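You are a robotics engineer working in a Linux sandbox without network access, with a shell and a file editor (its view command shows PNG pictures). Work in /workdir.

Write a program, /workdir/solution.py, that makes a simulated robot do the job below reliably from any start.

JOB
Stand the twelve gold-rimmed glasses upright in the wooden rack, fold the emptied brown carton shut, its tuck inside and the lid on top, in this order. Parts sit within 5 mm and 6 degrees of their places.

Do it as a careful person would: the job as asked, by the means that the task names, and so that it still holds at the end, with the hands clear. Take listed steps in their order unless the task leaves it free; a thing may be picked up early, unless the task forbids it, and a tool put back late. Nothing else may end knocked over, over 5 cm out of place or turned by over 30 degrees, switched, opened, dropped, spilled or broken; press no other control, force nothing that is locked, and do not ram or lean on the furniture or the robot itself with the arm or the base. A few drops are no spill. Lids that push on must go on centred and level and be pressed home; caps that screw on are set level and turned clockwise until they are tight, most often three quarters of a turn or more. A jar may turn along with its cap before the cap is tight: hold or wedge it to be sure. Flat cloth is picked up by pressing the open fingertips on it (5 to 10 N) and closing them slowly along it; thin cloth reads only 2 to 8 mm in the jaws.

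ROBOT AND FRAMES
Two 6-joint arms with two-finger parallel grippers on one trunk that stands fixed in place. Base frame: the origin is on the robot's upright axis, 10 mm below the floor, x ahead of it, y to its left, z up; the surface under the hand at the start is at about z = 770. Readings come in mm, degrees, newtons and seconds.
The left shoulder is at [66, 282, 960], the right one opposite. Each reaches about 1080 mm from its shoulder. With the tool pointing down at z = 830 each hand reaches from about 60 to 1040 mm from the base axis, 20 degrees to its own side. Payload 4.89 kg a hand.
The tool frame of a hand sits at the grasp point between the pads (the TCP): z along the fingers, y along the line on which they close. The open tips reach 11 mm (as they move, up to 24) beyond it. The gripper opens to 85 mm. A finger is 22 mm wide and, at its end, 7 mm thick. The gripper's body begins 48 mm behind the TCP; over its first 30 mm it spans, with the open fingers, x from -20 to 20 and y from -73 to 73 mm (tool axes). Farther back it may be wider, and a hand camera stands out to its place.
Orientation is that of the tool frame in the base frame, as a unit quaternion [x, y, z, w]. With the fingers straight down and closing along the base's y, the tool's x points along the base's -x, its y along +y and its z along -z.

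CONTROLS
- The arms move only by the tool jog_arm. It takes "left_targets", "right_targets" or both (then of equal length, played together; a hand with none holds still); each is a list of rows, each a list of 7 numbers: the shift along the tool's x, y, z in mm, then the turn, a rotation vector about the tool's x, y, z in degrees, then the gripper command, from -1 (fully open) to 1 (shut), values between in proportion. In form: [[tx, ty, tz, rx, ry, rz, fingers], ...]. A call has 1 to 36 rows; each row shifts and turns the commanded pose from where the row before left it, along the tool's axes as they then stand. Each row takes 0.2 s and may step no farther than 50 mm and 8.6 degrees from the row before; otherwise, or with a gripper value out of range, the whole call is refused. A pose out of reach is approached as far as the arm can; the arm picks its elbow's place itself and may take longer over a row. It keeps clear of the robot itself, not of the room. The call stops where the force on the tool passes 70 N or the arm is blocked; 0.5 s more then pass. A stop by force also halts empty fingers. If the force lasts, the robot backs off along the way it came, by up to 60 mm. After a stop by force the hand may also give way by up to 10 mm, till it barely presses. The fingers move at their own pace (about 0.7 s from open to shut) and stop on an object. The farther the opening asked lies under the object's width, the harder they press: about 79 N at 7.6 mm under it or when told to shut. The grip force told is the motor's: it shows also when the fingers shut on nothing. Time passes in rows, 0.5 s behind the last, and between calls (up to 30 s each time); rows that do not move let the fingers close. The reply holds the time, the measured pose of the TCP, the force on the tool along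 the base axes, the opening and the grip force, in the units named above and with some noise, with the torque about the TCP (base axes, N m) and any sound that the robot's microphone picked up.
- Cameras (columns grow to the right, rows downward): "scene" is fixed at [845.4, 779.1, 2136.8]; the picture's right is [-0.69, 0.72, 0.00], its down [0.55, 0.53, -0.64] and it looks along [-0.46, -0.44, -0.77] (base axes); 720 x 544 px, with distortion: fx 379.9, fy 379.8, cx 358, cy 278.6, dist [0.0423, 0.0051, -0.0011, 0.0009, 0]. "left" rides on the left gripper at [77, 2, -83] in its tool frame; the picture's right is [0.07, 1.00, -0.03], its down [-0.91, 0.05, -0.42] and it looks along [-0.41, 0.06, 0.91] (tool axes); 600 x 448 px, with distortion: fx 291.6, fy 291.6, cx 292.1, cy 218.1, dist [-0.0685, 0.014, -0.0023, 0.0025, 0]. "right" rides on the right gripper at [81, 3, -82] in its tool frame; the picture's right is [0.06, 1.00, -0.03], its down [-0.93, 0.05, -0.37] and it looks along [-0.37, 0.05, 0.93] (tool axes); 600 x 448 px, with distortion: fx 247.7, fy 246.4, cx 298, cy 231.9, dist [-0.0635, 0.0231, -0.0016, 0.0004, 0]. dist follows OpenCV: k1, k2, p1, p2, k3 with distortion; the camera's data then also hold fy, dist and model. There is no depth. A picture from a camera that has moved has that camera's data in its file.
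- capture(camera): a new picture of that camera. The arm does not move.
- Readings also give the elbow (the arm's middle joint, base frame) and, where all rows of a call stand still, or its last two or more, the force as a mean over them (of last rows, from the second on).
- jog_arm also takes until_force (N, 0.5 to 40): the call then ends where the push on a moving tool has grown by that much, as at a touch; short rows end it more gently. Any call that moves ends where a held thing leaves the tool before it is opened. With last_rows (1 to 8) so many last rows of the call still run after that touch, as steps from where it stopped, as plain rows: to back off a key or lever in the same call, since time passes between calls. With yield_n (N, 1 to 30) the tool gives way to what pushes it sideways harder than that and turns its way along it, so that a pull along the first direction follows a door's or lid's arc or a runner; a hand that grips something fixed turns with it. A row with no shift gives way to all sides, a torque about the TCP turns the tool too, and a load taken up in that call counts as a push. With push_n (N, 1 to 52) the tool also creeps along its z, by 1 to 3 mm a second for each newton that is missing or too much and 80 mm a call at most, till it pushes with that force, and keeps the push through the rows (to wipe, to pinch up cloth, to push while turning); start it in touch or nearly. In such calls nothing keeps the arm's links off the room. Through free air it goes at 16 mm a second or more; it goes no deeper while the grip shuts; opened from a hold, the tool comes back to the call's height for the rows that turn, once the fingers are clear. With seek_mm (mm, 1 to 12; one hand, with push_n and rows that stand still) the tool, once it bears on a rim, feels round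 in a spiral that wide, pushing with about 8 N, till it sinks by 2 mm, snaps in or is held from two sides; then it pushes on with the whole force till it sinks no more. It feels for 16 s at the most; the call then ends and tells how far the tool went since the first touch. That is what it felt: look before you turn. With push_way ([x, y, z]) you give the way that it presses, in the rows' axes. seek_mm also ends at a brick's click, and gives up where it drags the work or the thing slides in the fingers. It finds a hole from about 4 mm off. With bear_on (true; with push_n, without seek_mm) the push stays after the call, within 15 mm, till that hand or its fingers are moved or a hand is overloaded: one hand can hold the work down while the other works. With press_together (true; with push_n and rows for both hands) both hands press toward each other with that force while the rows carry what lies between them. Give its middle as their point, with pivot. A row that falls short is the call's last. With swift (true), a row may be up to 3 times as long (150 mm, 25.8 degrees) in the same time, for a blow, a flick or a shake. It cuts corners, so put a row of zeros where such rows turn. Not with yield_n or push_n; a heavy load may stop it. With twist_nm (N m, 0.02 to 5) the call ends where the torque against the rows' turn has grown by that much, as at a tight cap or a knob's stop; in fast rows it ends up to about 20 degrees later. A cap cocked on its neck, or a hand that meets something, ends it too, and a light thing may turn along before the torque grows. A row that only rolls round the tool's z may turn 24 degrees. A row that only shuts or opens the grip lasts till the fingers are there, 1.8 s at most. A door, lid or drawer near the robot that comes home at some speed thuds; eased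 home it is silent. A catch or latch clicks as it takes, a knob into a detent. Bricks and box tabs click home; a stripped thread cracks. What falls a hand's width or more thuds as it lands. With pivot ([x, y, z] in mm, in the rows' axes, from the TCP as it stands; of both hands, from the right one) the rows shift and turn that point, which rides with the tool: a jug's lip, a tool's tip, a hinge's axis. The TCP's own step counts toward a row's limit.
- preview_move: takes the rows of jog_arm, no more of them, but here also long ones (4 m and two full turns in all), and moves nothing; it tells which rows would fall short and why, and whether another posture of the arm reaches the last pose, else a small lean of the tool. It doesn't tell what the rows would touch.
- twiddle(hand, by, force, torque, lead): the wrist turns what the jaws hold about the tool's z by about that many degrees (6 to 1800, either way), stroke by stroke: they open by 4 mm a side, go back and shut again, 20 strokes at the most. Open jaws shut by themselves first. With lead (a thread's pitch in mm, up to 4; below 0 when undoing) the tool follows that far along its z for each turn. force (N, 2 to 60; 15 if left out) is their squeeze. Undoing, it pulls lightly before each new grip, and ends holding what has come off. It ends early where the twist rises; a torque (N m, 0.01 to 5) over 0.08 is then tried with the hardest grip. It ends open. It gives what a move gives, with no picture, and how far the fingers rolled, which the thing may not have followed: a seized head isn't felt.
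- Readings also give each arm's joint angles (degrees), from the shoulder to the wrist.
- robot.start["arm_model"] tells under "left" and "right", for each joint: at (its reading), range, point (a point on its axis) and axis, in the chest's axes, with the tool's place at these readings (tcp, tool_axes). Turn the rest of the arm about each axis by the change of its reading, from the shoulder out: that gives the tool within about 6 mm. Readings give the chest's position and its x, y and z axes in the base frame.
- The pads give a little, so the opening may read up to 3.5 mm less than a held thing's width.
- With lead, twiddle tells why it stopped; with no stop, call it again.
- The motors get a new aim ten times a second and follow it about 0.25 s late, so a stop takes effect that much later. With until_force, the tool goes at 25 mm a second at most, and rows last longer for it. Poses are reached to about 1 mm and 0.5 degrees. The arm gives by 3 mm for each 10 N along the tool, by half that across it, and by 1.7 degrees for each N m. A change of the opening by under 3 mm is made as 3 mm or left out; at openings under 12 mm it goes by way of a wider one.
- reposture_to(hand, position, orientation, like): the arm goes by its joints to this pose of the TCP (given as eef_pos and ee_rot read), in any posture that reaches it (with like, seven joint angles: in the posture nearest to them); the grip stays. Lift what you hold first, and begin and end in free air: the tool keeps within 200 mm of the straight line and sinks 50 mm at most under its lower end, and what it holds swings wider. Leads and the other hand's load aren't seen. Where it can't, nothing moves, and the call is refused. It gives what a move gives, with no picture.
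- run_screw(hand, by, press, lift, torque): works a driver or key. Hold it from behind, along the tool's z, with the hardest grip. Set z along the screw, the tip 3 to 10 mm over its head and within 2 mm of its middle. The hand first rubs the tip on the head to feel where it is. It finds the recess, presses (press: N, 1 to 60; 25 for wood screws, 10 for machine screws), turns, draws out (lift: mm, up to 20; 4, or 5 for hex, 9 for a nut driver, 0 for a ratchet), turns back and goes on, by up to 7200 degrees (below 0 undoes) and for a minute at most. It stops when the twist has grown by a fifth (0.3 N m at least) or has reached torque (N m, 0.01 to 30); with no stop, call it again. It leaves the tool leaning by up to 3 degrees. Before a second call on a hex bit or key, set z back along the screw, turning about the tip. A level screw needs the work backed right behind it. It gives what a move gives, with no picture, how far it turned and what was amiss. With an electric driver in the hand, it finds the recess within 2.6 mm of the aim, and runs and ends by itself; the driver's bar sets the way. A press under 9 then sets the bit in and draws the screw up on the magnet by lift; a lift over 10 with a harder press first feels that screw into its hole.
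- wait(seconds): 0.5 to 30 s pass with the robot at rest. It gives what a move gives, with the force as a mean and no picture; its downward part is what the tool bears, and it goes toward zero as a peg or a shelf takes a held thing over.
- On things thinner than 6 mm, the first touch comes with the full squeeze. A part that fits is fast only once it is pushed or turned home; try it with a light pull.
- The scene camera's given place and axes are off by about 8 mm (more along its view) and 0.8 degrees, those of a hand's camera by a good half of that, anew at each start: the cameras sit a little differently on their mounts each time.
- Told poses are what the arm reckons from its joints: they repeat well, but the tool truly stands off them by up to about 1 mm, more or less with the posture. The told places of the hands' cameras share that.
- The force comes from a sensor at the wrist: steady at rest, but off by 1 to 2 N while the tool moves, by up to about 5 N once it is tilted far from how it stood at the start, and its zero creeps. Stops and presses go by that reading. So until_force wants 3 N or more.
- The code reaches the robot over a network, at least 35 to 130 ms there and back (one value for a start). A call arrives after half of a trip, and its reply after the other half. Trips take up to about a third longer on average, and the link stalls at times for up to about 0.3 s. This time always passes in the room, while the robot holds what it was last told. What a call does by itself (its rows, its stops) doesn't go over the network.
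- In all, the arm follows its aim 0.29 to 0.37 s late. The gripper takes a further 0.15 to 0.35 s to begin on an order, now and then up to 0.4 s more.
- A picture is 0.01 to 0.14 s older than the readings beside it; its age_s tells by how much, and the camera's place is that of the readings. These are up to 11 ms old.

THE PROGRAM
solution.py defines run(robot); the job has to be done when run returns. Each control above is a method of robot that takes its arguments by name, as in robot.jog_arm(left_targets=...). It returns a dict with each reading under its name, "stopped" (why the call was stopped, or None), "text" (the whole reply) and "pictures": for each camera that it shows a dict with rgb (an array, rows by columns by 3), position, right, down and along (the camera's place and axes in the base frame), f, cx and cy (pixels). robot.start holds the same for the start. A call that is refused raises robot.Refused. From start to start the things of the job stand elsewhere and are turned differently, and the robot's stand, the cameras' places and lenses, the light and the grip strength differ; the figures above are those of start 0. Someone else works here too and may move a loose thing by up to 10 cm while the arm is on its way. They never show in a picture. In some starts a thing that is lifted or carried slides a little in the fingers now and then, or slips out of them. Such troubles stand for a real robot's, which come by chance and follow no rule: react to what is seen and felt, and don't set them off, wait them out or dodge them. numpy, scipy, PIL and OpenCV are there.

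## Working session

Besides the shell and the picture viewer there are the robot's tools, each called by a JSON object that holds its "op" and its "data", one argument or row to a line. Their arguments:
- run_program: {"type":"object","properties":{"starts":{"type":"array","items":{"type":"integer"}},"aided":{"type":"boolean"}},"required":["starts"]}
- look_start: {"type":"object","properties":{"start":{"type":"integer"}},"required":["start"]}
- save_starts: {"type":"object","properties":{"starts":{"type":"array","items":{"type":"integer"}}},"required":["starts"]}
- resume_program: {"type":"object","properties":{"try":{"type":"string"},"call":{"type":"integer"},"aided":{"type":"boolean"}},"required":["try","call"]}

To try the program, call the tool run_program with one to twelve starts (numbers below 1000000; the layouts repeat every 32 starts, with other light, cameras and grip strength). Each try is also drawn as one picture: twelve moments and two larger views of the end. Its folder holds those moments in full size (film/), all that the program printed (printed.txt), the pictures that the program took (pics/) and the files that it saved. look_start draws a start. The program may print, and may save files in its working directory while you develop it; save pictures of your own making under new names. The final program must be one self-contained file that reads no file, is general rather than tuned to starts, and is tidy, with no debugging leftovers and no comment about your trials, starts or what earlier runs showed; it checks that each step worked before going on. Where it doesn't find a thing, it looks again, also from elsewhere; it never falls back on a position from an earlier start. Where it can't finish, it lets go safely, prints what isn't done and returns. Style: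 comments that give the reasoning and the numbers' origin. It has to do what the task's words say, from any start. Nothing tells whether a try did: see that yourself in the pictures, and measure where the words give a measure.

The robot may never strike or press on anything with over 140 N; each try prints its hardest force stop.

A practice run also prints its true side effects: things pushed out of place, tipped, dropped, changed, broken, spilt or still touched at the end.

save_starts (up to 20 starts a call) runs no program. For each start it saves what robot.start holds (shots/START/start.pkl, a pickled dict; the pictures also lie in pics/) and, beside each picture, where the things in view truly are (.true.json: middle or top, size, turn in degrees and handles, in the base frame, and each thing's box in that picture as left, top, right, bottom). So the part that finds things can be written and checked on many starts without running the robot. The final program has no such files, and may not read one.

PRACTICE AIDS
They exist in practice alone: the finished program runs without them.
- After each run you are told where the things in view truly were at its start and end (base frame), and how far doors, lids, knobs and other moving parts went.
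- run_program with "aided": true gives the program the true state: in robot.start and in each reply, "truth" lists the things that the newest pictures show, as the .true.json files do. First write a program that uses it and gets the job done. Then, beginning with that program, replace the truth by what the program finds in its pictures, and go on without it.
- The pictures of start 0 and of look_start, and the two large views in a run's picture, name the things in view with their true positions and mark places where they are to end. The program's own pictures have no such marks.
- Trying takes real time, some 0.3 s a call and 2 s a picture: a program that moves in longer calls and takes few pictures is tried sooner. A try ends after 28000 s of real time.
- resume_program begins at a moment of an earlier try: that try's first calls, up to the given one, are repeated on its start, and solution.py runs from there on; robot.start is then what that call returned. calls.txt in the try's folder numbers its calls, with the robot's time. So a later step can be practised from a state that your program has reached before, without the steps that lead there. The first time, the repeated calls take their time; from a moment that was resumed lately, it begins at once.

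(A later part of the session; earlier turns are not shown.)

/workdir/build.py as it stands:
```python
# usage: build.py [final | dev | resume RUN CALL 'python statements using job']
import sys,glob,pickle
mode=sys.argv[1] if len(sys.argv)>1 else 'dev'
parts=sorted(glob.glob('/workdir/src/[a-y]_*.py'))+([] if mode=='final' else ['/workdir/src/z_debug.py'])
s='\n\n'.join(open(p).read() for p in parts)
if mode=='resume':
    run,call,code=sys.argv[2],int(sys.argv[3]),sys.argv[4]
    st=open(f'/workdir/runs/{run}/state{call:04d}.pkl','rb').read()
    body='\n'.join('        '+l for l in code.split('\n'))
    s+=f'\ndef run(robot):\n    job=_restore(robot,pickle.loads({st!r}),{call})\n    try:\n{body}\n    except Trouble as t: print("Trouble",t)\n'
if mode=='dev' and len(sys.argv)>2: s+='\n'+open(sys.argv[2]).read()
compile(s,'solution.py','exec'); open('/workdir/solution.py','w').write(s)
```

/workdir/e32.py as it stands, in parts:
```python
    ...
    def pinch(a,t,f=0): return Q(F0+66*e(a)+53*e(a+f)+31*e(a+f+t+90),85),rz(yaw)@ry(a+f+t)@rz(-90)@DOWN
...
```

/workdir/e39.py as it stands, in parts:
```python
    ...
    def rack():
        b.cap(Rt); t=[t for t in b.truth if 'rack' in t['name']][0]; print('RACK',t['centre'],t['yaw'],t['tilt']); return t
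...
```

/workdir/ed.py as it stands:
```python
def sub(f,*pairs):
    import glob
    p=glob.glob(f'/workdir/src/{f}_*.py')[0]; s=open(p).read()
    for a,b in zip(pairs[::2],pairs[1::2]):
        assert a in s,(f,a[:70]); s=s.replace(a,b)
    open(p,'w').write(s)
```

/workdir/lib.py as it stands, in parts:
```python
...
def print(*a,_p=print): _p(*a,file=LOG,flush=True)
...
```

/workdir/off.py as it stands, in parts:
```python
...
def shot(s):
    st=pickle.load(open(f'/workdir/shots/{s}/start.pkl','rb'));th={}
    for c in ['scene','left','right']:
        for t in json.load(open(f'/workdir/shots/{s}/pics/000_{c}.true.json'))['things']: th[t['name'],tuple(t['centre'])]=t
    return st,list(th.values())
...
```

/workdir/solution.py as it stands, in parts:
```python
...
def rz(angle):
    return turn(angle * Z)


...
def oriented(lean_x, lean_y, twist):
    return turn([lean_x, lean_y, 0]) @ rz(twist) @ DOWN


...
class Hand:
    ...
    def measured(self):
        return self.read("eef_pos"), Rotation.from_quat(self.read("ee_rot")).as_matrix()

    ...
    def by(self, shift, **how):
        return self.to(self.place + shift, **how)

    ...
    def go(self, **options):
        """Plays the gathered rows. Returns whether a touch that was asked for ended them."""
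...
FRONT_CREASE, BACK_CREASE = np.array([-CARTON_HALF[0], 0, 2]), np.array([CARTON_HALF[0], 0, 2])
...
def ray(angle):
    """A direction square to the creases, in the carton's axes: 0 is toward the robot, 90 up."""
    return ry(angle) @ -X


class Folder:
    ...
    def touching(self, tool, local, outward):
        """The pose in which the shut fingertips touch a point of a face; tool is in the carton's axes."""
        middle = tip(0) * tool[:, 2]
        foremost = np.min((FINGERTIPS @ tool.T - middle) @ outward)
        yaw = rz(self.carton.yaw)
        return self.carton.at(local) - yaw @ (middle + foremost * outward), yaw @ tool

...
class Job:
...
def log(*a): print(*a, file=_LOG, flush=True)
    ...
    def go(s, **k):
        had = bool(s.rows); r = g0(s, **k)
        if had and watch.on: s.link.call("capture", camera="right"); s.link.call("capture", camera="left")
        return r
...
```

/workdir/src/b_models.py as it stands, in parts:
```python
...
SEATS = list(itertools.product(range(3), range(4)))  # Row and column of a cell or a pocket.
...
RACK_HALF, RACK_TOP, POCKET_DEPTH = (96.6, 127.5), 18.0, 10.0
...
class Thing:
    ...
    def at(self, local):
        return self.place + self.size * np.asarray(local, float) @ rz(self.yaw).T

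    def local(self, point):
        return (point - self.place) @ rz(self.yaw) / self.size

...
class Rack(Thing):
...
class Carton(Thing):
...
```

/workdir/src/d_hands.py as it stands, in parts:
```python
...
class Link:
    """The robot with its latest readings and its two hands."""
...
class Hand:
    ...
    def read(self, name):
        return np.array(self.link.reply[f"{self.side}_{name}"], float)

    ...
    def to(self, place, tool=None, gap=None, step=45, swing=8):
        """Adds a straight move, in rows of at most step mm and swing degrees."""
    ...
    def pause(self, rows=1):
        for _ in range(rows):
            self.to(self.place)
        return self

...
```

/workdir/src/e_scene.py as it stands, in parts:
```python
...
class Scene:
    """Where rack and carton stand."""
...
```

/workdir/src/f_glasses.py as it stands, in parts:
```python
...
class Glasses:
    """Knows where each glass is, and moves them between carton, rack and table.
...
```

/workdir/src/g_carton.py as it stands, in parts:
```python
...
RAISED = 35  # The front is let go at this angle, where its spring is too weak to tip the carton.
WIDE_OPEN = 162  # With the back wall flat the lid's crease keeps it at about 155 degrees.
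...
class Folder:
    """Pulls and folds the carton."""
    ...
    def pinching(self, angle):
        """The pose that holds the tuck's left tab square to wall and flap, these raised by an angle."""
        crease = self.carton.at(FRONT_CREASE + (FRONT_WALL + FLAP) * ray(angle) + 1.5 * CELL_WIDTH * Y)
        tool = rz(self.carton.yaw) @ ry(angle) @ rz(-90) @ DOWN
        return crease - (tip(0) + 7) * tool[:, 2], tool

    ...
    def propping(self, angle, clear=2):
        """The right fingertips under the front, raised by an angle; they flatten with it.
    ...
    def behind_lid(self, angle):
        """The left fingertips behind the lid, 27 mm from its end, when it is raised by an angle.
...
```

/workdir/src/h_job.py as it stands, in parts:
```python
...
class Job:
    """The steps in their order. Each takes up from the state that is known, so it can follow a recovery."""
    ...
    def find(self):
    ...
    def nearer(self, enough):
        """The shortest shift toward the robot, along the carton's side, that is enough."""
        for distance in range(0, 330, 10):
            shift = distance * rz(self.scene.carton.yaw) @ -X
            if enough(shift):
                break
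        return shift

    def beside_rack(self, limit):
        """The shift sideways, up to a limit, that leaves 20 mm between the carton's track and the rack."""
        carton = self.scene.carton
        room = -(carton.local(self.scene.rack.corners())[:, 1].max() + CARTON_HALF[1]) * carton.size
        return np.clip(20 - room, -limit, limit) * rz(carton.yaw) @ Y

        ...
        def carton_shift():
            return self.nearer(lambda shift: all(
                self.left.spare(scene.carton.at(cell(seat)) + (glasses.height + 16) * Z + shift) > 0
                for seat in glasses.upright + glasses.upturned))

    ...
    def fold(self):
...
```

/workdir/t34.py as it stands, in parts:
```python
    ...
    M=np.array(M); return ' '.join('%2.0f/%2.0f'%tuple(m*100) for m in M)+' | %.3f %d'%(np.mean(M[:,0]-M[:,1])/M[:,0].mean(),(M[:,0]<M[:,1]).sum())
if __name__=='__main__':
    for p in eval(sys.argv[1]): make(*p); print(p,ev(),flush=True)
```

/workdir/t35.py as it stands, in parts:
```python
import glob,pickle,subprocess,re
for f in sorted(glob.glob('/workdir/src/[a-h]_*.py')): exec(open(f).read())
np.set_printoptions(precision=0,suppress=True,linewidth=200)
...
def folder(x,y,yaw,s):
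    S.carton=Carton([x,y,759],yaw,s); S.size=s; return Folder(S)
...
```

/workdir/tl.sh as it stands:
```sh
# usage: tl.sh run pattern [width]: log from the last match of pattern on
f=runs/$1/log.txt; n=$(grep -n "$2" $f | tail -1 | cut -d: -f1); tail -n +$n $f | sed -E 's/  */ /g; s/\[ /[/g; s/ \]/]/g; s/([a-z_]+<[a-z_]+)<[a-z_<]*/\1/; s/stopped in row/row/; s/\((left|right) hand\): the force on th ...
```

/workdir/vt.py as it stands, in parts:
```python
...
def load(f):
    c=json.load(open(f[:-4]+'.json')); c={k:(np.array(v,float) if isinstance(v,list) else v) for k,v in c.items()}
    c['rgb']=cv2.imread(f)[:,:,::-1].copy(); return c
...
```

```bash
cd /workdir && bash tl.sh 078_start33 "== fold " 200 | head -30; echo; bash tl.sh 075_start33 "== fold " 200 | head -50
```

```text
== fold () after call 573
c574 l t1292 spread<fold [683.3 257.4 902.1] e [218. -64.2 0.9] F [-0.8 0.1 1.5] gap 0.0 
c575 l t1300 spread<fold [453.7 324.7 793.1] e [-11.6 3.1 -108.1] F [-0.9 -0.3 1.7] gap 0.0 
c576 l t1303 spread<fold [465.7 322.3 901.3] e [0.4 0.7 0.1] F [-1.1 0.5 0.7] gap 0.0 
c577 l t1307 look<approach [509.2 361.8 954.] e [0.1 -0. 0.4] F [-1.2 -0.3 1.] gap 40.0 
c578 CAP 5 left look<approach C[621,275,794]-107/0 stuck=-4.3 fwall=90.0
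 fit carton[622.1 275.9 759.9] -16.4 1.019 q0.96 seen0.82
c579 l t1308 arrive<pull [449.1 409.4 823.1] e [0.9 0.5 -0.1] F [-0.7 0.5 2.3] gap 40.0 
c580 l t1311 grip<pull [448. 409.2 793.2] e [-0.2 0.3 -0.] F [-1. 0.6 2.5] gap 1.6 
c581 l t1313 pull<fold [449.4 407.6 799.7] e [-0.2 0.1 0.2] F [-1. 0.1 1.6] gap 1.6 
== raise_front () after call 581
c582 r t1316 look<pin [608.9 199.7 966.3] e [-1.5 -0.4 -0.5] F [1. 0.8 0.7] gap 0.0 
c583 CAP 6 right look<pin C[619,275,794]-107/0 stuck=-10.5 tflap=76.7
 fit carton[619.6 274. 759.9] -16.6 1.019 q0.95 seen1.00
c584 r t1318 bear_down<press [626.8 203.2 852.9] e [0.7 0.2 -0.] F [0.9 0.9 1.] gap 0.0 
c585 r t1320 bear_down<press [627. 203.3 846.7] e [0.9 0.3 -6.2] F [-1.2 -0.6 14.9] gap 0.0 
 lowest 62.3
c586 l t1322 raise_front<fold [483.6 396. 857.] e [-0.7 -0.1 -0.1] F [0.5 0.6 0.3] gap 1.6 
c587 r t1325 arrive<raise_front [356.3 236.5 903.5] e [0.4 -0.5 -14.4] F [1.7 0.1 0.9] gap 0.0 
c588 r t1326 raise_front<fold [355.6 237.3 844.7] e [-63.4 -53.9 35.1] F [1.4 0.3 0.8] gap 0.0 REACH
!! TROUBLE raise_front Trouble('a pose was out of reach')

== fold () after call 533
c534 l t1190 look<approach [722.3 321.5 952.6] e [-0.2 0. -1.] F [-0.8 -0.4 1.3] gap 40.3 
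c535 CAP 145 left look<approach C[837,235,794]-107/0 fwall=90.0 stuck=40.2
 fit carton[837.4 236.7 759.9] -17.0 1.019 q0.94 seen0.82
c536 l t1192 arrive<pull [664.6 371.4 823.7] e [-0.3 0. 0.5] F [-0.5 -0.5 1.6] gap 40.3 
c537 l t1195 grip<pull [666.2 371.3 796.8] e [1.3 -0.1 3.6] F [-0.2 -0.5 8.7] gap 1.6 
c538 l t1201 pull<fold [450.3 411.8 798.5] e [0.9 -1.1 -1.] F [-0.5 0. 0.9] gap 1.6 
== raise_front () after call 538
c539 r t1204 look<pin [607.2 204.4 968.3] e [-0.9 0.5 1.5] F [1.2 1.1 0.8] gap 0.0 
c540 CAP 146 right look<pin C[619,277,794]-107/0 stuck=3.2 tflap=90.7
 fit carton[619.9 275.8 759.9] -17.1 1.019 q0.96 seen1.00
c541 r t1206 bear_down<press [626.4 204.8 852.8] e [0.6 0.1 -0.1] F [0.8 0.4 0.7] gap 0.0 
c542 r t1208 bear_down<press [626.9 204.8 846.8] e [1.1 0.1 -6.1] F [-1.6 -0.6 15.2] gap 0.0 
 lowest 62.3
c543 l t1210 raise_front<fold [486.5 399. 857.] e [0.7 -0.2 -0.1] F [0.5 2.7 0.4] gap 1.6 
c544 r t1213 arrive<raise_front [378.8 306.9 902.9] e [0.2 -0.2 -14.6] F [1.6 0.1 1.] gap 0.0 
c545 r t1215 raise_front<fold [426.2 292.3 817.5] e [0.1 -0.1 -1.3] F [-1. 0.1 -1.9] gap 0.0 
c546 l t1217 raise_front<fold [505.7 391.9 885.6] e [0.7 -1.4 -0.2] F [-0.4 0.5 0.6] gap 14.1 
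== fold_flap () after call 546
c547 l t1219 look<pin [634.7 322.5 967.7] e [-0.2 -2. 0.3] F [-0.8 0.5 1.1] gap 0.0 
c548 CAP 147 left look<pin C[622,275,794]-107/0 stuck=-4.3 tflap=73.9
 fit carton[621.9 274.7 759.9] -16.4 1.019 q0.93 seen0.75
c549 l t1221 bear_down<press [647.8 267.4 853.6] e [0.4 0.2 0.] F [-0.8 -0.1 1.7] gap 0.0 
c550 l t1223 bear_down<press [647.5 267.6 849.8] e [0.1 0.4 -3.8] F [-3.8 0.8 15.3] gap 0.0 
 lowest 64.5
c551 r t1231 bear_down<press [549. 258. 857.5] e [-0. 0.4 1.] F [1. 0. 0.7] gap 0.0 
c552 r t1233 bear_down<press [549.7 258. 851.5] e [0.7 0.4 -5.] F [0.7 -2.2 15.2] gap 0.0 thud 
 lowest 65.3
== fold_lid () after call 552
c553 l t1234 arrive<fold_lid [647.3 266.8 985.2] e [-0.1 -0.4 -8.6] F [-1.1 0.2 1.3] gap 0.0 
c554 l t1238 feel<fold_lid [917.4 268. 897.1] e [-0.6 0.9 -0.7] F [-1.4 -0.1 1.7] gap 0.0 
c555 l t1242 feel<fold_lid [917.2 268.6 807.4] e [-0.8 1.5 9.6] F [-1.3 -0.1 1.3] gap 0.0 REACH
!! TROUBLE fold_lid Trouble('a pose was out of reach')
== recover () after call 555
c556 r t1244 free_hands<recover [535.5 250.6 860.6] e [115.5 570.6 -139.4] F [1.7 0.6 0.5] gap 0.0 REACH
!! TROUBLE recover Trouble('a pose was out of reach')
== recover () after call 556
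c557 r t1244 free_hands<recover [535.5 250.7 860.8] e [115.5 570.7 -139.2] F [1.5 0.7 0.1] gap 0.0 REACH
!! TROUBLE recover Trouble('a pose was out of reach')
```

```bash
cd /workdir && cat > p1.txt <<'EOF'
f=job.folder; r=job.right; c=job.scene.carton
def pv(place,tool):
    p0,t0=r.measured()
    row=np.r_[(place-p0)@t0,Rotation.from_matrix(t0.T@tool).as_rotvec(degrees=True),1].tolist()
    t=robot.preview_move(right_targets=[row])['text']
    return re.sub(r'\s+',' ',t)[:230]
r.by(90*Z).go()
for lx,ly in ((45,-46),(45,-40),(30,-48),(55,-35)):
    p,t=f.touching(oriented(lx,ly,-15),FRONT_CREASE+100*ray(35)+12*ray(-55)-25*Y,ray(-55))
    for du,dv in ((55,70),(30,70),(55,0),(0,0)):
        b=p+rz(c.yaw)@(du*ray(35)-dv*Y)
        log(lx,ly,du,dv,b,b-255*t[:,2],pv(b,t))
EOF
python3 build.py resume 078_start33 581 "$(cat p1.txt)"; sed -i 's/_restore(robot,pickle.loads(\(.*\)),581)/_restore(robot,pickle.loads(\1),586)/' solution.py
```

```text
(no output)
```

{"op": "resume_program", "data": {
  "try": "078_start33",
  "call": 586
}}

```text
start 33: the program ran to its end; ended at 1325 s after 19 calls; force stops 0; side effects: dozen carton tuck is still touched; picture: runs/079_start33/film.png
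truly, at the start (base frame, mm): wooden glass rack middle [757.0, -51.0, 770.0], turned -94.0 degrees; gold-rimmed shot glass middle [911.0, 291.0, 795.0], turned -107.0 degrees; gold-rimmed shot glass middle [896.0, 241.0, 795.0], turned -107.0 degrees; gold-rimmed shot glass middle [880.0, 191.0, 795.0], turned -107.0 degrees; gold-rimmed shot glass middle [864.0, 142.0, 795.0], turned -107.0 degrees; gold-rimmed shot glass middle [860.0, 307.0, 795.0], turned -107.0 degrees; gold-rimmed shot glass middle [845.0, 257.0, 795.0], turned -107.0 degrees; gold-rimmed shot glass middle [829.0, 207.0, 795.0], turned -107.0 degrees; gold-rimmed shot glass middle [813.0, 158.0, 795.0], turned -107.0 degrees; gold-rimmed shot glass middle [809.0, 323.0, 795.0], turned -107.0 degrees; gold-rimmed shot glass middle [793.0, 273.0, 795.0], turned -107.0 degrees; gold-rimmed shot glass middle [778.0, 223.0, 795.0], turned -107.0 degrees; gold-rimmed shot glass middle [762.0, 174.0, 795.0], turned -107.0 degrees; brown carton middle [837.0, 232.0, 794.0], turned -107.0 degrees; kitchen scale tare button middle [705.0, 451.0, 780.0], slid to -0.0 (shut 0.0, open 2.0); kitchen scale middle [769.0, 530.0, 770.0], turned -71.0 degrees
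truly, at the end (base frame, mm): wooden glass rack middle [749.0, -48.0, 770.0], turned -94.0 degrees; gold-rimmed shot glass middle [681.0, -138.0, 801.0], turned -107.0 degrees; gold-rimmed shot glass middle [743.0, -143.0, 801.0], turned 48.0 degrees; gold-rimmed shot glass middle [750.0, -17.0, 801.0], turned -106.0 degrees; gold-rimmed shot glass middle [747.0, -79.0, 801.0], turned 48.0 degrees; gold-rimmed shot glass middle [805.0, -146.0, 801.0], turned 55.0 degrees; gold-rimmed shot glass middle [683.0, -75.0, 801.0], turned -107.0 degrees; gold-rimmed shot glass middle [810.0, -83.0, 801.0], turned 99.0 degrees; gold-rimmed shot glass middle [755.0, 46.0, 801.0], turned -106.0 degrees; gold-rimmed shot glass middle [690.0, -12.0, 801.0], turned -106.0 degrees; gold-rimmed shot glass middle [812.0, -20.0, 801.0], turned -102.0 degrees; gold-rimmed shot glass middle [693.0, 49.0, 801.0], turned -107.0 degrees; gold-rimmed shot glass middle [818.0, 43.0, 801.0], turned 36.0 degrees; brown carton middle [616.0, 274.0, 794.0], turned -107.0 degrees; brown carton slotted tuck middle [454.0, 323.0, 845.0], turned to -12.0 degrees (shut 0.0, open 80.0); brown carton top flap middle [465.0, 320.0, 817.0], turned to 75.0 degrees (shut 0.0, open 100.0)
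truly, parts that move: kitchen scale tare button slides from 0 (shut) to 2 (open) mm: -0 at the start, -0 to -0 on the way, -0 at the end; brown carton top flap turns from 0 (shut) to 100 (open) degrees: -0 at the start, -0 to 83.9 on the way, 75 at the end; brown carton slotted tuck turns from 0 (shut) to 80 (open) degrees: -4.3 at the start, -12 to -4.3 on the way, -12 at the end; brown carton lid turns from 0 (shut) to 100 (open) degrees: -0 at the start, -0 to 92.7 on the way, 92.7 at the end; brown carton back wall turns from 0 (shut) to 90 (open) degrees: 41 at the start, 41 to 88.6 on the way, 88.6 at the end; brown carton front wall turns from 0 (shut) to 90 (open) degrees: 90 at the start, 90 to 90 on the way, 90 at the end
```

```bash
cd /workdir && cut -c1-260 runs/079_start33/log.txt
```

```text
c589  r t1324  [627.  204.1 927.8] e [ 0.1  0.9 -8.8] F [0.7 0.5 0.2] gap 0.0   
45 -46 55 70 [358.2 237.2 841.1] [155.1 129.4 951.5] every row is in reach
45 -46 30 70 [377.8 231.4 826.8] [174.8 123.6 937.1] right hand would fall short: row 1 (row 1: the arm would meet the robot's body; short by 14.0 mm and 2.0 degrees; no clear posture reaches the last pose from here; it does with the tool turned by [-9.0, 10.0
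45 -46 55 0 [377.9 304.3 841.1] [174.9 196.5 951.5] every row is in reach
45 -46 0 0 [421.2 291.6 809.6] [218.1 183.8 919.9] every row is in reach
45 -40 55 70 [359.2 236.4 842. ] [171.5 119.3 968.7] every row is in reach
45 -40 30 70 [378.8 230.6 827.7] [191.1 113.5 954.4] every row is in reach
45 -40 55 0 [379.  303.5 842. ] [191.2 186.4 968.7] every row is in reach
45 -40 0 0 [422.2 290.8 810.5] [234.4 173.7 937.2] every row is in reach
30 -48 55 70 [358.2 241.9 844.3] [153.2 184.6 984.7] right hand would fall short: row 1 (row 1: the arm would meet the other arm; short by 12.0 mm and 2.0 degrees; no clear posture reaches the last pose from here; it does with the tool turned by [-4.0, 15.0, 0
30 -48 30 70 [377.9 236.1 830. ] [172.8 178.9 970.3] every row is in reach
30 -48 55 0 [378.  309.  844.3] [173.  251.8 984.7] right hand would fall short: row 1 (row 1: the arm would meet the other arm; short by 32.0 mm and 5.0 degrees; no clear posture reaches the last pose from here; it does with the tool turned by [3.0, 11.0, 9.0
30 -48 0 0 [421.2 296.3 812.8] [216.2 239.1 953.1] every row is in reach
55 -35 55 70 [360.2 233.1 839.8] [185.9  80.9 946.8] right hand would fall short: row 1 (row 1: the arm would meet the robot's body; short by 7.0 mm and 1.0 degrees; no clear posture reaches the last pose from here; it does with the tool turned by [-11.0, 10.0
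55 -35 30 70 [379.9 227.3 825.4] [205.5  75.1 932.4] right hand would fall short: row 1 (row 1: the arm would meet the robot's body; short by 10.0 mm and 1.0 degrees; no clear posture reaches the last pose from here; it does with the tool turned by [-11.0, 10.
55 -35 55 0 [380.  300.3 839.8] [205.6 148.  946.8] every row is in reach
55 -35 0 0 [423.2 287.6 808.2] [248.8 135.3 915.2] every row is in reach
```

```bash
cd /workdir && for r in $(grep -l "fold_flap" runs/*/log.txt); do echo "$(echo $r | cut -d/ -f2): $(grep -E 'CAP.*(pin|lid)' $r | grep -oE '(stuck|tflap)=[-0-9.]+' | tr '\n' ' ' | sed 's/stuck=/T/g; s/tflap=/F/g' | cut -c1-120)"; done; cat t18.py | head -30
```

```text
061_start49: 
061_start59: 
061_start62: T40.0 
063_start59: 
066_start59: T0.8 F89.0 T0.8 F89.0 T0.8 F89.0 T0.6 F88.8 T0.6 F88.8 T0.2 F88.7 T0.2 F88.7 T-0.0 F86.7 T-0.0 F86.7 T-0.0 F86.7 T0.0 F8
067_start59: T1.2 F89.5 T0.4 F87.1 
068_start59: T1.1 F89.2 T0.0 F87.2 T0.1 
069_start59: T1.2 F89.5 T0.3 F87.2 T0.4 T0.4 T0.4 T0.4 T0.4 T0.4 T0.4 T0.4 T0.4 T0.4 T0.4 T0.4 T0.4 T0.4 T0.4 T0.4 T0.4 T0.4 T0.4 
070_start34: T1.9 F90.3 T0.5 F87.5 
070_start36: T2.0 F89.9 T-0.7 F85.7 
070_start42: T2.4 F90.8 T0.2 F88.2 T0.2 T0.2 T0.2 T0.2 T0.2 T0.2 T0.2 T0.2 T0.2 T0.2 T0.2 
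075_start33: T3.2 F90.7 T-4.3 F73.9 
import json,numpy as np
for f in ('a_head','b_models'): exec(open(f'/workdir/src/{f}.py').read())
np.set_printoptions(precision=0,suppress=True)
def true_things(s):
    T={}
    for c in ['scene','left','right']:
        for t in json.load(open(f'/workdir/shots/{s}/pics/000_{c}.true.json'))['things']: T[t['name']]=t
    c=T['brown carton']; r=T['wooden glass rack']; sc=r['size'][0]/255; z0=r['foot_top_z'][0]
    return Rack([*r['centre'][:2],z0],r['yaw']%180-90,sc),Carton([*c['centre'][:2],z0],c['yaw']%180-90,sc)
SL,SR=[60,420],[60,-420]
for s in range(32):
    K,C=true_things(s); u,v=rz(C.yaw).T[:2]; K0=K.place.copy(); C0=C.place.copy()
    def ok(d):
        P=sorted(SEATS,key=lambda k:apart(K.at(pocket(k))-d*u,SL))
        return apart(K.at(pocket(P[5]))-d*u,SL)<885 and max(apart(K.at(pocket(k))-d*u,SR) for k in P[6:]+[(1,1),(1,2)])<885
    dk=next(d for d in range(0,300,10) if ok(d)); K.place-=dk*u
    dc=next(d for d in range(0,300,10) if max(apart(C.at(cell(k))-d*u,SL) for k in SEATS)<885)
    clear=-C.local(K.corners())[:,1].max()*C.size-103.6*C.size
    dv=20-clear
    def ok2(d):
        p=C0-d*u+dv*v
        return p[0]<K0[0]-40 and apart(p+31*u-42*v,SR)<850 and apart(p+190*u+74*v,SL)<850
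    df=next(d for d in range(0,400,10) if ok2(d))
    print(s,C0[:2],round(C.yaw),K0[:2],round(K.yaw),'sc %.2f'%C.size,'pull rack',dk,'carton',dc,'clear %.0f'%clear,'fold',df,(C0-df*u+dv*v)[:2])
```

```bash
cd /workdir && cat ed.py && cat > /tmp/e.py <<'EOF'
from ed import sub
sub('g','''        for u, w in ((-30, 115), (120, 115), (-103, 115), (-103, 8), (-172, 9), (-160, 115)):''',
'''        for u, w in ((-30, 115), (62, 115), (-103, 115), (-103, 8), (-172, 8), (-172, 2), (-160, 115)):''',
'''pushes the lid upright and strokes''','''pushes the lid back and strokes''',
'''    def pull(self, shift):
        """Pinches the tuck, which also bends it square, and pulls the carton by shift(); keeps hold."""
''','''    def pinch(self):
        """Takes hold of the tuck with the left hand, which also bends it square."""
''',
'''        carton.place = carton.place + shift()
        hand.to(*self.pinching(3), step=10).pause(2).go()
''','''
    def pull(self, shift):
        self.carton.place = self.carton.place + shift
        self.left.to(*self.pinching(3), step=10, swing=2).pause(2).go()
''',
'(46, 30, 30, 15)','(41, 30, 30, 15)',
'(55 * ray(RAISED) - 70 * Y)  # From the right, clear of the left arm.','(45 * ray(RAISED) - 40 * Y)  # From the right, clear of the left arm.')
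sub('h','''            self.folder.pull(lambda: carton_shift() - 10 * X + self.beside_rack(40))
''','''            self.folder.pinch()
            self.folder.pull(carton_shift() - 10 * X + self.beside_rack(40))
''',
'''        folder.pull(lambda: self.nearer(enough) + self.beside_rack(120))
''','''        folder.pinch()
        # The right hand gets under the front only on its own side of the left shoulder, so the
        # carton is turned till its front points no farther left than y = 250, 300 mm on.
        carton.yaw = max(carton.yaw, np.degrees(np.arctan2(carton.place[1] - 250, 300)))
        folder.pull(self.nearer(enough) + self.beside_rack(120))
''')
EOF
PYTHONPATH=. python3 /tmp/e.py
cat > t37.py <<'EOF'
import glob,pickle,json
for f in sorted(glob.glob('/workdir/src/[a-h]_*.py')): exec(open(f).read())
np.set_printoptions(precision=0,suppress=True,linewidth=200)
class R: pass
class Stop(Exception): pass
def planned(s):
    T={}
    for c in ['scene','left','right']:
        for t in json.load(open(f'/workdir/shots/{s}/pics/000_{c}.true.json'))['things']: T[t['name']]=t
    c=T['brown carton']; r=T['wooden glass rack']; sc=r['size'][0]/255; z0=r['foot_top_z'][0]
    R.start=pickle.load(open(f'shots/{s}/start.pkl','rb')); j=Job(Link(R)); S=j.scene
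    S.rack,S.carton,S.size,S.table=Rack([*r['centre'][:2],z0],r['yaw']%180-90,sc),Carton([*c['centre'][:2],z0],c['yaw']%180-90,sc),sc,z0
    C0=copy.deepcopy(S.carton)
    Scene.survey=lambda s:None; Glasses.sort=lambda g:g.upright.extend(SEATS[1::2]); j.find(); S.rack.place=S.home.place
    Folder.pinch=lambda f:None
    def pull(f,shift): f.carton.place=f.carton.place+shift; raise Stop
    Folder.pull=pull
    try: j.fold()
    except Stop: pass
    return j,C0,T
if __name__=='__main__':
  for s in range(32):
    j,C0,T=planned(s); C=j.scene.carton; p,t=j.folder.behind_lid(WIDE_OPEN); q,t2=j.folder.propping(RAISED,12)
    if s==0: print(list(T))
    b=q+rz(C.yaw)@(45*ray(RAISED)-40*Y)
    print(s,C0.place[:2],round(C0.yaw),'->',C.place[:2],round(C.yaw),'lid pt in old',C0.local(p)[:2],'wrist',b-255*t2[:,2])
EOF
python3 t37.py
```

```text
def sub(f,*pairs):
    import glob
    p=glob.glob(f'/workdir/src/{f}_*.py')[0]; s=open(p).read()
    for a,b in zip(pairs[::2],pairs[1::2]):
        assert a in s,(f,a[:70]); s=s.replace(a,b)
    open(p,'w').write(s)
['wooden glass rack', 'gold-rimmed shot glass', 'brown carton', 'kitchen scale tare button', 'brown carton slotted tuck']
0 [796. 162.] -3 -> [626. 175.] -3 lid pt in old [111.  79.] wrist [234. -51. 968.]
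1 [837. 232.] -17 -> [636. 214.] -3 lid pt in old [71. 64.] wrist [239.  -9. 961.]
2 [827. 174.] -11 -> [607. 197.] -11 lid pt in old [74. 56.] wrist [176.  29. 958.]
3 [779.  84.] -4 -> [590. 101.] -4 lid pt in old [104.  78.] wrist [ 180. -118.  955.]
4 [791. 289.] 5 -> [613. 265.] 7 lid pt in old [107.  79.] wrist [258. -30. 966.]
5 [786. 157.] 1 -> [636. 135.] 1 lid pt in old [128.  55.] wrist [ 265. -116.  967.]
6 [771. 270.] -4 -> [621. 263.] 4 lid pt in old [128.  96.] wrist [247.  -9. 954.]
7 [740. 215.] 0 -> [600. 188.] 0 lid pt in old [144.  49.] wrist [216. -58. 958.]
8 [803. 190.] 6 -> [655. 160.] 6 lid pt in old [129.  61.] wrist [ 306. -123.  953.]
9 [674. 155.] 1 -> [534. 127.] 1 lid pt in old [138.  49.] wrist [ 162. -125.  958.]
10 [794. 287.] 12 -> [630. 243.] 12 lid pt in old [116.  67.] wrist [303. -78. 960.]
11 [829. 145.] -23 -> [594. 201.] -19 lid pt in old [50. 55.] wrist [145.  96. 970.]
12 [787. 226.] 0 -> [627. 224.] 0 lid pt in old [132.  73.] wrist [234. -23. 969.]
13 [706. 235.] 18 -> [574. 188.] 18 lid pt in old [140.  71.] wrist [ 289. -163.  966.]
14 [831. 159.] -1 -> [620. 121.] -1 lid pt in old [71. 33.] wrist [ 236. -118.  960.]
15 [844. 133.] -18 -> [593. 203.] -18 lid pt in old [38. 65.] wrist [144.  90. 970.]
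16 [760. 283.] 6 -> [610. 270.] 6 lid pt in old [130.  79.] wrist [260. -15. 957.]
17 [846. 144.] 9 -> [637. 124.] 9 lid pt in old [79. 88.] wrist [ 293. -180.  961.]
18 [857. 170.] -9 -> [617. 187.] -9 lid pt in old [44. 55.] wrist [201.   4. 956.]
19 [850. 117.] -3 -> [629. 107.] -3 lid pt in old [47. 52.] wrist [ 248. -117.  950.]
20 [771.  73.] -14 -> [577. 121.] -14 lid pt in old [89. 75.] wrist [142. -24. 957.]
21 [766. 196.] 7 -> [627. 182.] 7 lid pt in old [145.  78.] wrist [ 274. -109.  958.]
22 [800. 167.] 3 -> [650. 161.] 3 lid pt in old [127.  77.] wrist [ 289. -103.  952.]
23 [833. 211.] -6 -> [614. 227.] -6 lid pt in old [77. 69.] wrist [196.  22. 960.]
24 [824. 223.] -4 -> [634. 223.] -4 lid pt in old [96. 63.] wrist [232.   5. 964.]
25 [797. 239.] -6 -> [627. 246.] -2 lid pt in old [114.  83.] wrist [229.  13. 955.]
26 [724. 256.] 3 -> [585. 238.] 3 lid pt in old [147.  65.] wrist [210. -28. 968.]
27 [784.  81.] -25 -> [600. 160.] -25 lid pt in old [77. 69.] wrist [156.  97. 951.]
28 [795. 153.] 8 -> [637. 125.] 8 lid pt in old [114.  69.] wrist [ 303. -169.  965.]
29 [828. 183.] -9 -> [609. 208.] -9 lid pt in old [75. 66.] wrist [183.  25. 961.]
30 [851. 261.] -11 -> [651. 247.] 2 lid pt in old [54. 82.] wrist [289. -11. 950.]
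31 [701. 255.] -11 -> [561. 232.] 1 lid pt in old [132.  84.] wrist [177. -21. 957.]
```

```bash
cd /workdir && cat > /tmp/e.py <<'EOF'
from ed import sub
sub('h','''        # The right hand gets under the front only on its own side of the left shoulder, so the
        # carton is turned till its front points no farther left than y = 250, 300 mm on.
        carton.yaw = max(carton.yaw, np.degrees(np.arctan2(carton.place[1] - 250, 300)))
''','''        # The right hand only gets under a front that doesn't point left, so the pull also turns it.
        carton.yaw = max(carton.yaw, 0)
''')
EOF
PYTHONPATH=. python3 /tmp/e.py
cat > t38.py <<'EOF'
from t37 import *
import t37
for s in range(32):
    j,C0,T=planned(s); C=j.scene.carton; p,t=j.folder.behind_lid(WIDE_OPEN); q,t2=j.folder.propping(RAISED,12); K=j.scene.rack
    b=q+rz(C.yaw)@(45*ray(RAISED)-40*Y)
    tab=np.array([-200,77,0]); out=np.vstack([np.linspace([-200,v,0],[147,v,0],60) for v in (-104,104)])
    vm,gap=0,1e9
    for f in np.linspace(0,1,21):
        yaw=C0.yaw+f*(C.yaw-C0.yaw); P=C0.at(tab)*(1-f)+f*C.at(tab); D=Carton(P-C.size*rz(yaw)@tab,yaw,C.size)
        vm=max(vm,C0.local(D.at(out))[:,1].max()); gap=min(gap,(np.abs(K.local(D.at(out))[:,:2])-RACK_HALF).max(1).min())
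    k=T.get('kitchen scale')
    if C0.yaw<-5 or s in (9,17): print(s,round(C0.yaw),'->',C.place[:2],'lid',C0.local(p)[:2],'wrist',b-255*t2[:,2],'vmax %.0f rackgap %.0f'%(vm,gap),k and (C0.local(np.array(k['centre']))[:2],k['size'][:2]))
EOF
python3 t38.py
```

```text
1 -17 -> [637. 212.] lid [64. 78.] wrist [255. -34. 961.] vmax 104 rackgap 18 None
2 -11 -> [627. 184.] lid [ 75. 100.] wrist [236. -63. 958.] vmax 104 rackgap 15 None
9 1 -> [534. 127.] lid [138.  49.] wrist [ 162. -125.  958.] vmax 104 rackgap 20 (array([-109.,  287.]), [170.0, 220.0])
11 -23 -> [619. 161.] lid [ 40. 115.] wrist [229. -86. 970.] vmax 104 rackgap 9 None
15 -18 -> [614. 158.] lid [ 32. 114.] wrist [222. -89. 970.] vmax 104 rackgap 10 None
17 9 -> [637. 124.] lid [79. 88.] wrist [ 293. -180.  961.] vmax 117 rackgap 7 None
18 -9 -> [627. 159.] lid [43. 71.] wrist [245. -87. 956.] vmax 104 rackgap 13 None
20 -14 -> [611. 104.] lid [ 98. 132.] wrist [ 224. -142.  957.] vmax 128 rackgap 8 (array([-138.,  305.]), [170.0, 220.0])
23 -6 -> [623. 203.] lid [78. 76.] wrist [229. -44. 960.] vmax 104 rackgap 13 None
25 -6 -> [637. 239.] lid [120.  88.] wrist [248.  -8. 955.] vmax 104 rackgap 12 None
27 -25 -> [614.  63.] lid [74. 97.] wrist [ 238. -182.  951.] vmax 104 rackgap 6 None
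29 -9 -> [618. 193.] lid [70. 97.] wrist [226. -54. 961.] vmax 105 rackgap 13 (array([-166.,  255.]), [170.0, 220.0])
30 -11 -> [641. 253.] lid [47. 77.] wrist [270.   9. 950.] vmax 104 rackgap 12 None
31 -11 -> [561. 235.] lid [134.  83.] wrist [173. -11. 957.] vmax 104 rackgap 13 None
```

```bash
cd /workdir && grep -n "^==\|^!!" runs/078_start33/log.txt; sed -n '/^def run/,$p' runs/078_start33/solution.py | tail -8 | cut -c1-200; grep -c . runs/078_start33/calls.txt; python3 build.py resume 078_start33 573 "job.work()"
```

```text
3:== fold_lid () after call 556
13:== recover () after call 563
39:== fold () after call 573
49:== raise_front () after call 581
59:!! TROUBLE raise_front Trouble('a pose was out of reach')
60:!! TROUBLE fold Trouble('a pose was out of reach')
def run(robot):
    job=_restore(robot,pickle.loads(b'\x80\x04\x95\xdd\x07\x00\x00\x00\x00\x00\x00}\x94(\x8c\x03job\x94}\x94(\x8c\x0bfold_before\x94\x8c\x16numpy._core.multiarray\x94\x8c\x06scalar\x94\x93\x94\x8c\x05
    try:
        f=job.folder; right=job.right; left=job.left
        right.to(*f.propping(180),swing=3); right.bear_down(15)
        f.fold_lid(); job.fold_begun=True
        job.recover(); job.work()
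    except Trouble as t: print("Trouble",t)
588
```

{"op": "resume_program", "data": {
  "try": "078_start33",
  "call": 573,
  "aided": true
}}

```text
start 33: the program ran to its end; ended at 1347 s after 25 calls; force stops 0; side effects: dozen carton is still touched; dozen carton flap is still touched; dozen carton tuck is still touched; picture: runs/080_start33/film.png
truly, at the start (base frame, mm): wooden glass rack middle [757.0, -51.0, 770.0], turned -94.0 degrees; gold-rimmed shot glass middle [911.0, 291.0, 795.0], turned -107.0 degrees; gold-rimmed shot glass middle [896.0, 241.0, 795.0], turned -107.0 degrees; gold-rimmed shot glass middle [880.0, 191.0, 795.0], turned -107.0 degrees; gold-rimmed shot glass middle [864.0, 142.0, 795.0], turned -107.0 degrees; gold-rimmed shot glass middle [860.0, 307.0, 795.0], turned -107.0 degrees; gold-rimmed shot glass middle [845.0, 257.0, 795.0], turned -107.0 degrees; gold-rimmed shot glass middle [829.0, 207.0, 795.0], turned -107.0 degrees; gold-rimmed shot glass middle [813.0, 158.0, 795.0], turned -107.0 degrees; gold-rimmed shot glass middle [809.0, 323.0, 795.0], turned -107.0 degrees; gold-rimmed shot glass middle [793.0, 273.0, 795.0], turned -107.0 degrees; gold-rimmed shot glass middle [778.0, 223.0, 795.0], turned -107.0 degrees; gold-rimmed shot glass middle [762.0, 174.0, 795.0], turned -107.0 degrees; brown carton middle [837.0, 232.0, 794.0], turned -107.0 degrees; kitchen scale tare button middle [705.0, 451.0, 780.0], slid to -0.0 (shut 0.0, open 2.0); kitchen scale middle [769.0, 530.0, 770.0], turned -71.0 degrees
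truly, at the end (base frame, mm): wooden glass rack middle [749.0, -48.0, 770.0], turned -94.0 degrees; gold-rimmed shot glass middle [681.0, -138.0, 801.0], turned -107.0 degrees; gold-rimmed shot glass middle [743.0, -143.0, 801.0], turned 48.0 degrees; gold-rimmed shot glass middle [750.0, -17.0, 801.0], turned -106.0 degrees; gold-rimmed shot glass middle [747.0, -79.0, 801.0], turned 48.0 degrees; gold-rimmed shot glass middle [805.0, -146.0, 801.0], turned 55.0 degrees; gold-rimmed shot glass middle [683.0, -75.0, 801.0], turned -107.0 degrees; gold-rimmed shot glass middle [810.0, -83.0, 801.0], turned 99.0 degrees; gold-rimmed shot glass middle [755.0, 46.0, 801.0], turned -106.0 degrees; gold-rimmed shot glass middle [690.0, -12.0, 801.0], turned -106.0 degrees; gold-rimmed shot glass middle [812.0, -20.0, 801.0], turned -102.0 degrees; gold-rimmed shot glass middle [693.0, 49.0, 801.0], turned -107.0 degrees; gold-rimmed shot glass middle [818.0, 43.0, 801.0], turned 36.0 degrees; brown carton middle [619.0, 211.0, 794.0], turned -90.0 degrees; brown carton slotted tuck middle [574.0, 211.0, 833.0], turned to -11.9 degrees (shut 0.0, open 80.0); brown carton top flap middle [543.0, 211.0, 834.0], turned to -0.0 degrees (shut 0.0, open 100.0)
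truly, parts that move: kitchen scale tare button slides from 0 (shut) to 2 (open) mm: -0 at the start, -0 to -0 on the way, -0 at the end; brown carton top flap turns from 0 (shut) to 100 (open) degrees: -0 at the start, -0 to 87.1 on the way, -0 at the end; brown carton slotted tuck turns from 0 (shut) to 80 (open) degrees: -4.3 at the start, -12 to -3.1 on the way, -11.9 at the end; brown carton lid turns from 0 (shut) to 100 (open) degrees: -0 at the start, -0 to 3.9 on the way, 3.9 at the end; brown carton back wall turns from 0 (shut) to 90 (open) degrees: 41 at the start, 41 to 41 on the way, 41 at the end; brown carton front wall turns from 0 (shut) to 90 (open) degrees: 90 at the start, 90 to 90 on the way, 90 at the end
Trouble the flap does not lie flat
```

```bash
cd /workdir && bash tl.sh 080_start33 "== fold " 170
```

```text
== fold () after call 575
c576 l t1292 spread<fold [569.1 291.2 901.1] e [103.8 -30.4 -0.1] F [-0.2 0.4 2.] gap 0.0 
c577 l t1300 spread<fold [464. 321.8 892.2] e [-1.3 0.2 -9.] F [-0.7 0. 1.5] gap 0.0 
c578 l t1301 spread<fold [465.1 321.8 902.1] e [-0.2 0.2 0.9] F [-1.2 -0.1 1.5] gap 0.0 
c579 l t1305 look<approach [509. 361.5 954.3] e [-0.1 -0.3 0.7] F [-1.3 -0.2 1.8] gap 40.0 
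c580 CAP 1 left look<approach C[621,275,794]-107/0 stuck=-4.3 fwall=90.0
 fit carton[621.6 276.1 759.9] -16.4 1.019 q0.93 seen0.82
c581 l t1306 arrive<pinch [447.7 409.4 823.7] e [-0.1 0.2 0.5] F [-0.7 0.1 1.7] gap 40.0 
c582 l t1310 grip<pinch [448. 408.9 792.6] e [0.2 -0.3 -0.6] F [-1. 0.5 2.3] gap 1.6 
c583 l t1313 pull<fold [419. 290.2 799.7] e [-0. -0.5 0.2] F [-0.6 0.8 1.7] gap 1.6 
== raise_front () after call 583
c584 r t1317 look<pin [630.3 137.7 967.6] e [-1.5 0.5 0.8] F [0.8 1.1 0.4] gap 0.0 
c585 CAP 2 right look<pin C[620,212,794]-90/0 stuck=-7.8 tflap=79.5
 fit carton[620.9 211.2 759.9] 0.1 1.019 q0.97 seen1.00
c586 r t1319 bear_down<press [647.8 145.5 852.8] e [0.3 0.5 -0.1] F [1.2 1.9 1.3] gap 0.0 
c587 r t1321 bear_down<press [648.2 145.3 846.7] e [0.7 0.3 -6.2] F [-2.3 0.2 17.] gap 0.0 
 lowest 62.2
c588 l t1323 raise_front<fold [456.5 289. 857.1] e [0.3 -0.3 -0.] F [0.1 1.5 0.5] gap 1.6 
c589 r t1326 arrive<raise_front [387.9 128.3 904.9] e [-0.1 -1.3 -13.] F [1.5 0.8 0.4] gap 0.0 
c590 r t1328 raise_front<fold [425.5 170.5 810.2] e [0.7 0.8 -0.1] F [1.7 0.3 0.8] gap 0.0 
c591 l t1330 grip<release [456.5 289. 857.] e [0.3 -0.3 -0.1] F [-0.4 0. 0.9] gap 14.1 
c592 l t1331 raise_front<fold [476.1 288.6 885.8] e [-0.2 -0.7 -0.] F [0. 0.6 0.9] gap 14.1 
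== fold_flap () after call 592
c593 l t1333 look<pin [621.2 261.6 967.6] e [0.4 -0.5 0.2] F [-1.2 0.8 1.9] gap 0.0 
c594 CAP 3 left look<pin C[618,211,794]-90/0 stuck=-12.0 tflap=58.3
 fit carton[618.6 211.8 759.9] 0.7 1.019 q0.98 seen0.75
c595 l t1335 bear_down<press [644.6 213.1 853.1] e [-0.5 1. -0.5] F [-1.1 0.3 2.2] gap 0.0 
c596 l t1337 bear_down<press [645.2 213.2 850.] e [0.1 1.1 -3.6] F [-3.9 0.5 15.] gap 0.0 
 lowest 64.7
c597 r t1345 bear_down<press [561.8 171.6 862.3] e [2.1 0.7 7.8] F [6.2 0.6 14.2] gap 0.0 
c598 r t1347 bear_down<press [562. 171.6 862.1] e [2.3 0.7 7.6] F [6.2 1.1 14.8] gap 0.0 
 lowest 77.4
!! TROUBLE fold_flap Trouble('the flap does not lie flat')
```

View /workdir/runs/080_start33/film.png

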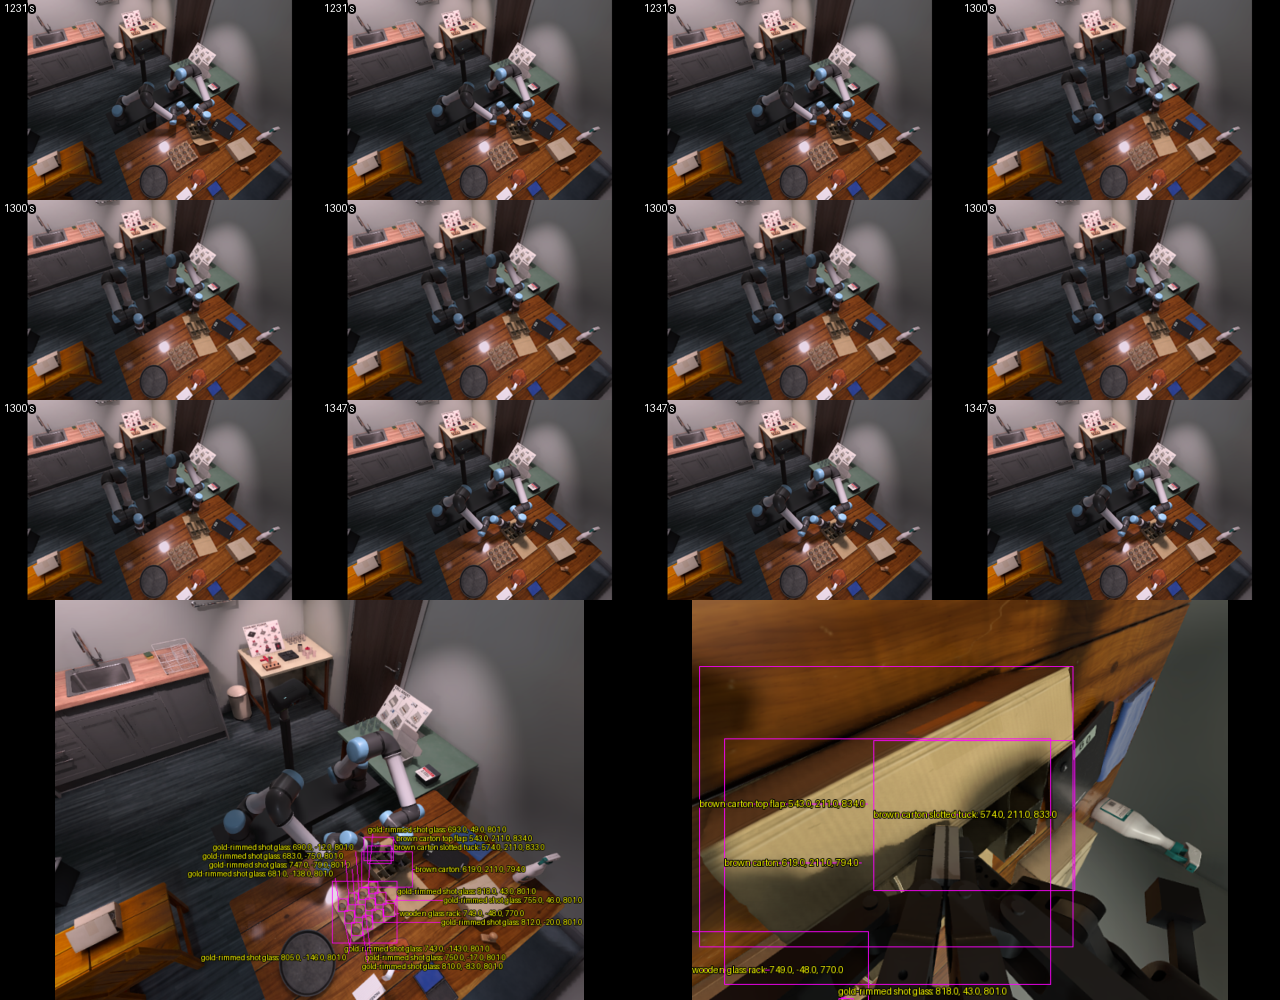

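```bash
cd /workdir && python3 -c "
import cv2,glob,numpy as np
f=sorted(glob.glob('runs/080_start33/film/*.png')); ims=[cv2.imread(f[i]) for i in (0,4,11)]; print(ims[0].shape)
h,w=ims[0].shape[:2]
cv2.imwrite('v/a.png',np.hstack([cv2.resize(i[int(.48*h):int(.85*h),int(.5*w):int(.82*w)],(460,400),interpolation=cv2.INTER_CUBIC) for i in ims]))"
```

```text
(400, 640, 3)
```

View /workdir/v/a.png

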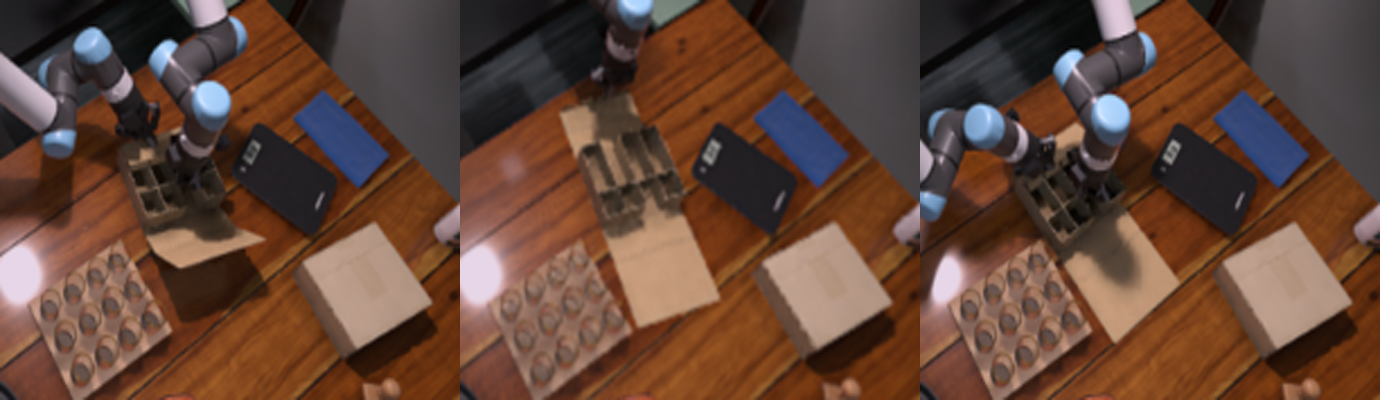

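```bash
cd /workdir && python3 dv.py 0.8 2 078_start33 3 4; grep CAP runs/078_start33/log.txt | cut -c1-150
```

```text
c563 CAP 1 right look<fold_lid C[622,275,794]-107/0 clid=-0.0 stuck=-4.3
c567 CAP 2 right look<locate<count_racked<recover C[622,275,794]-107/0 stuck=-4.3 tflap=55.3
c569 CAP 3 right look<locate<count_racked<recover C[622,275,794]-107/0 stuck=-4.3 tflap=55.3
c572 CAP 4 left look<locate<recover C[622,275,794]-107/0 clid=3.9 bwall=41.0
c578 CAP 5 left look<approach<pull<fold<work C[621,275,794]-107/0 stuck=-4.3 fwall=90.0
c583 CAP 6 right look<pin<raise_front<fold<work C[619,275,794]-107/0 stuck=-10.5 tflap=76.7
```

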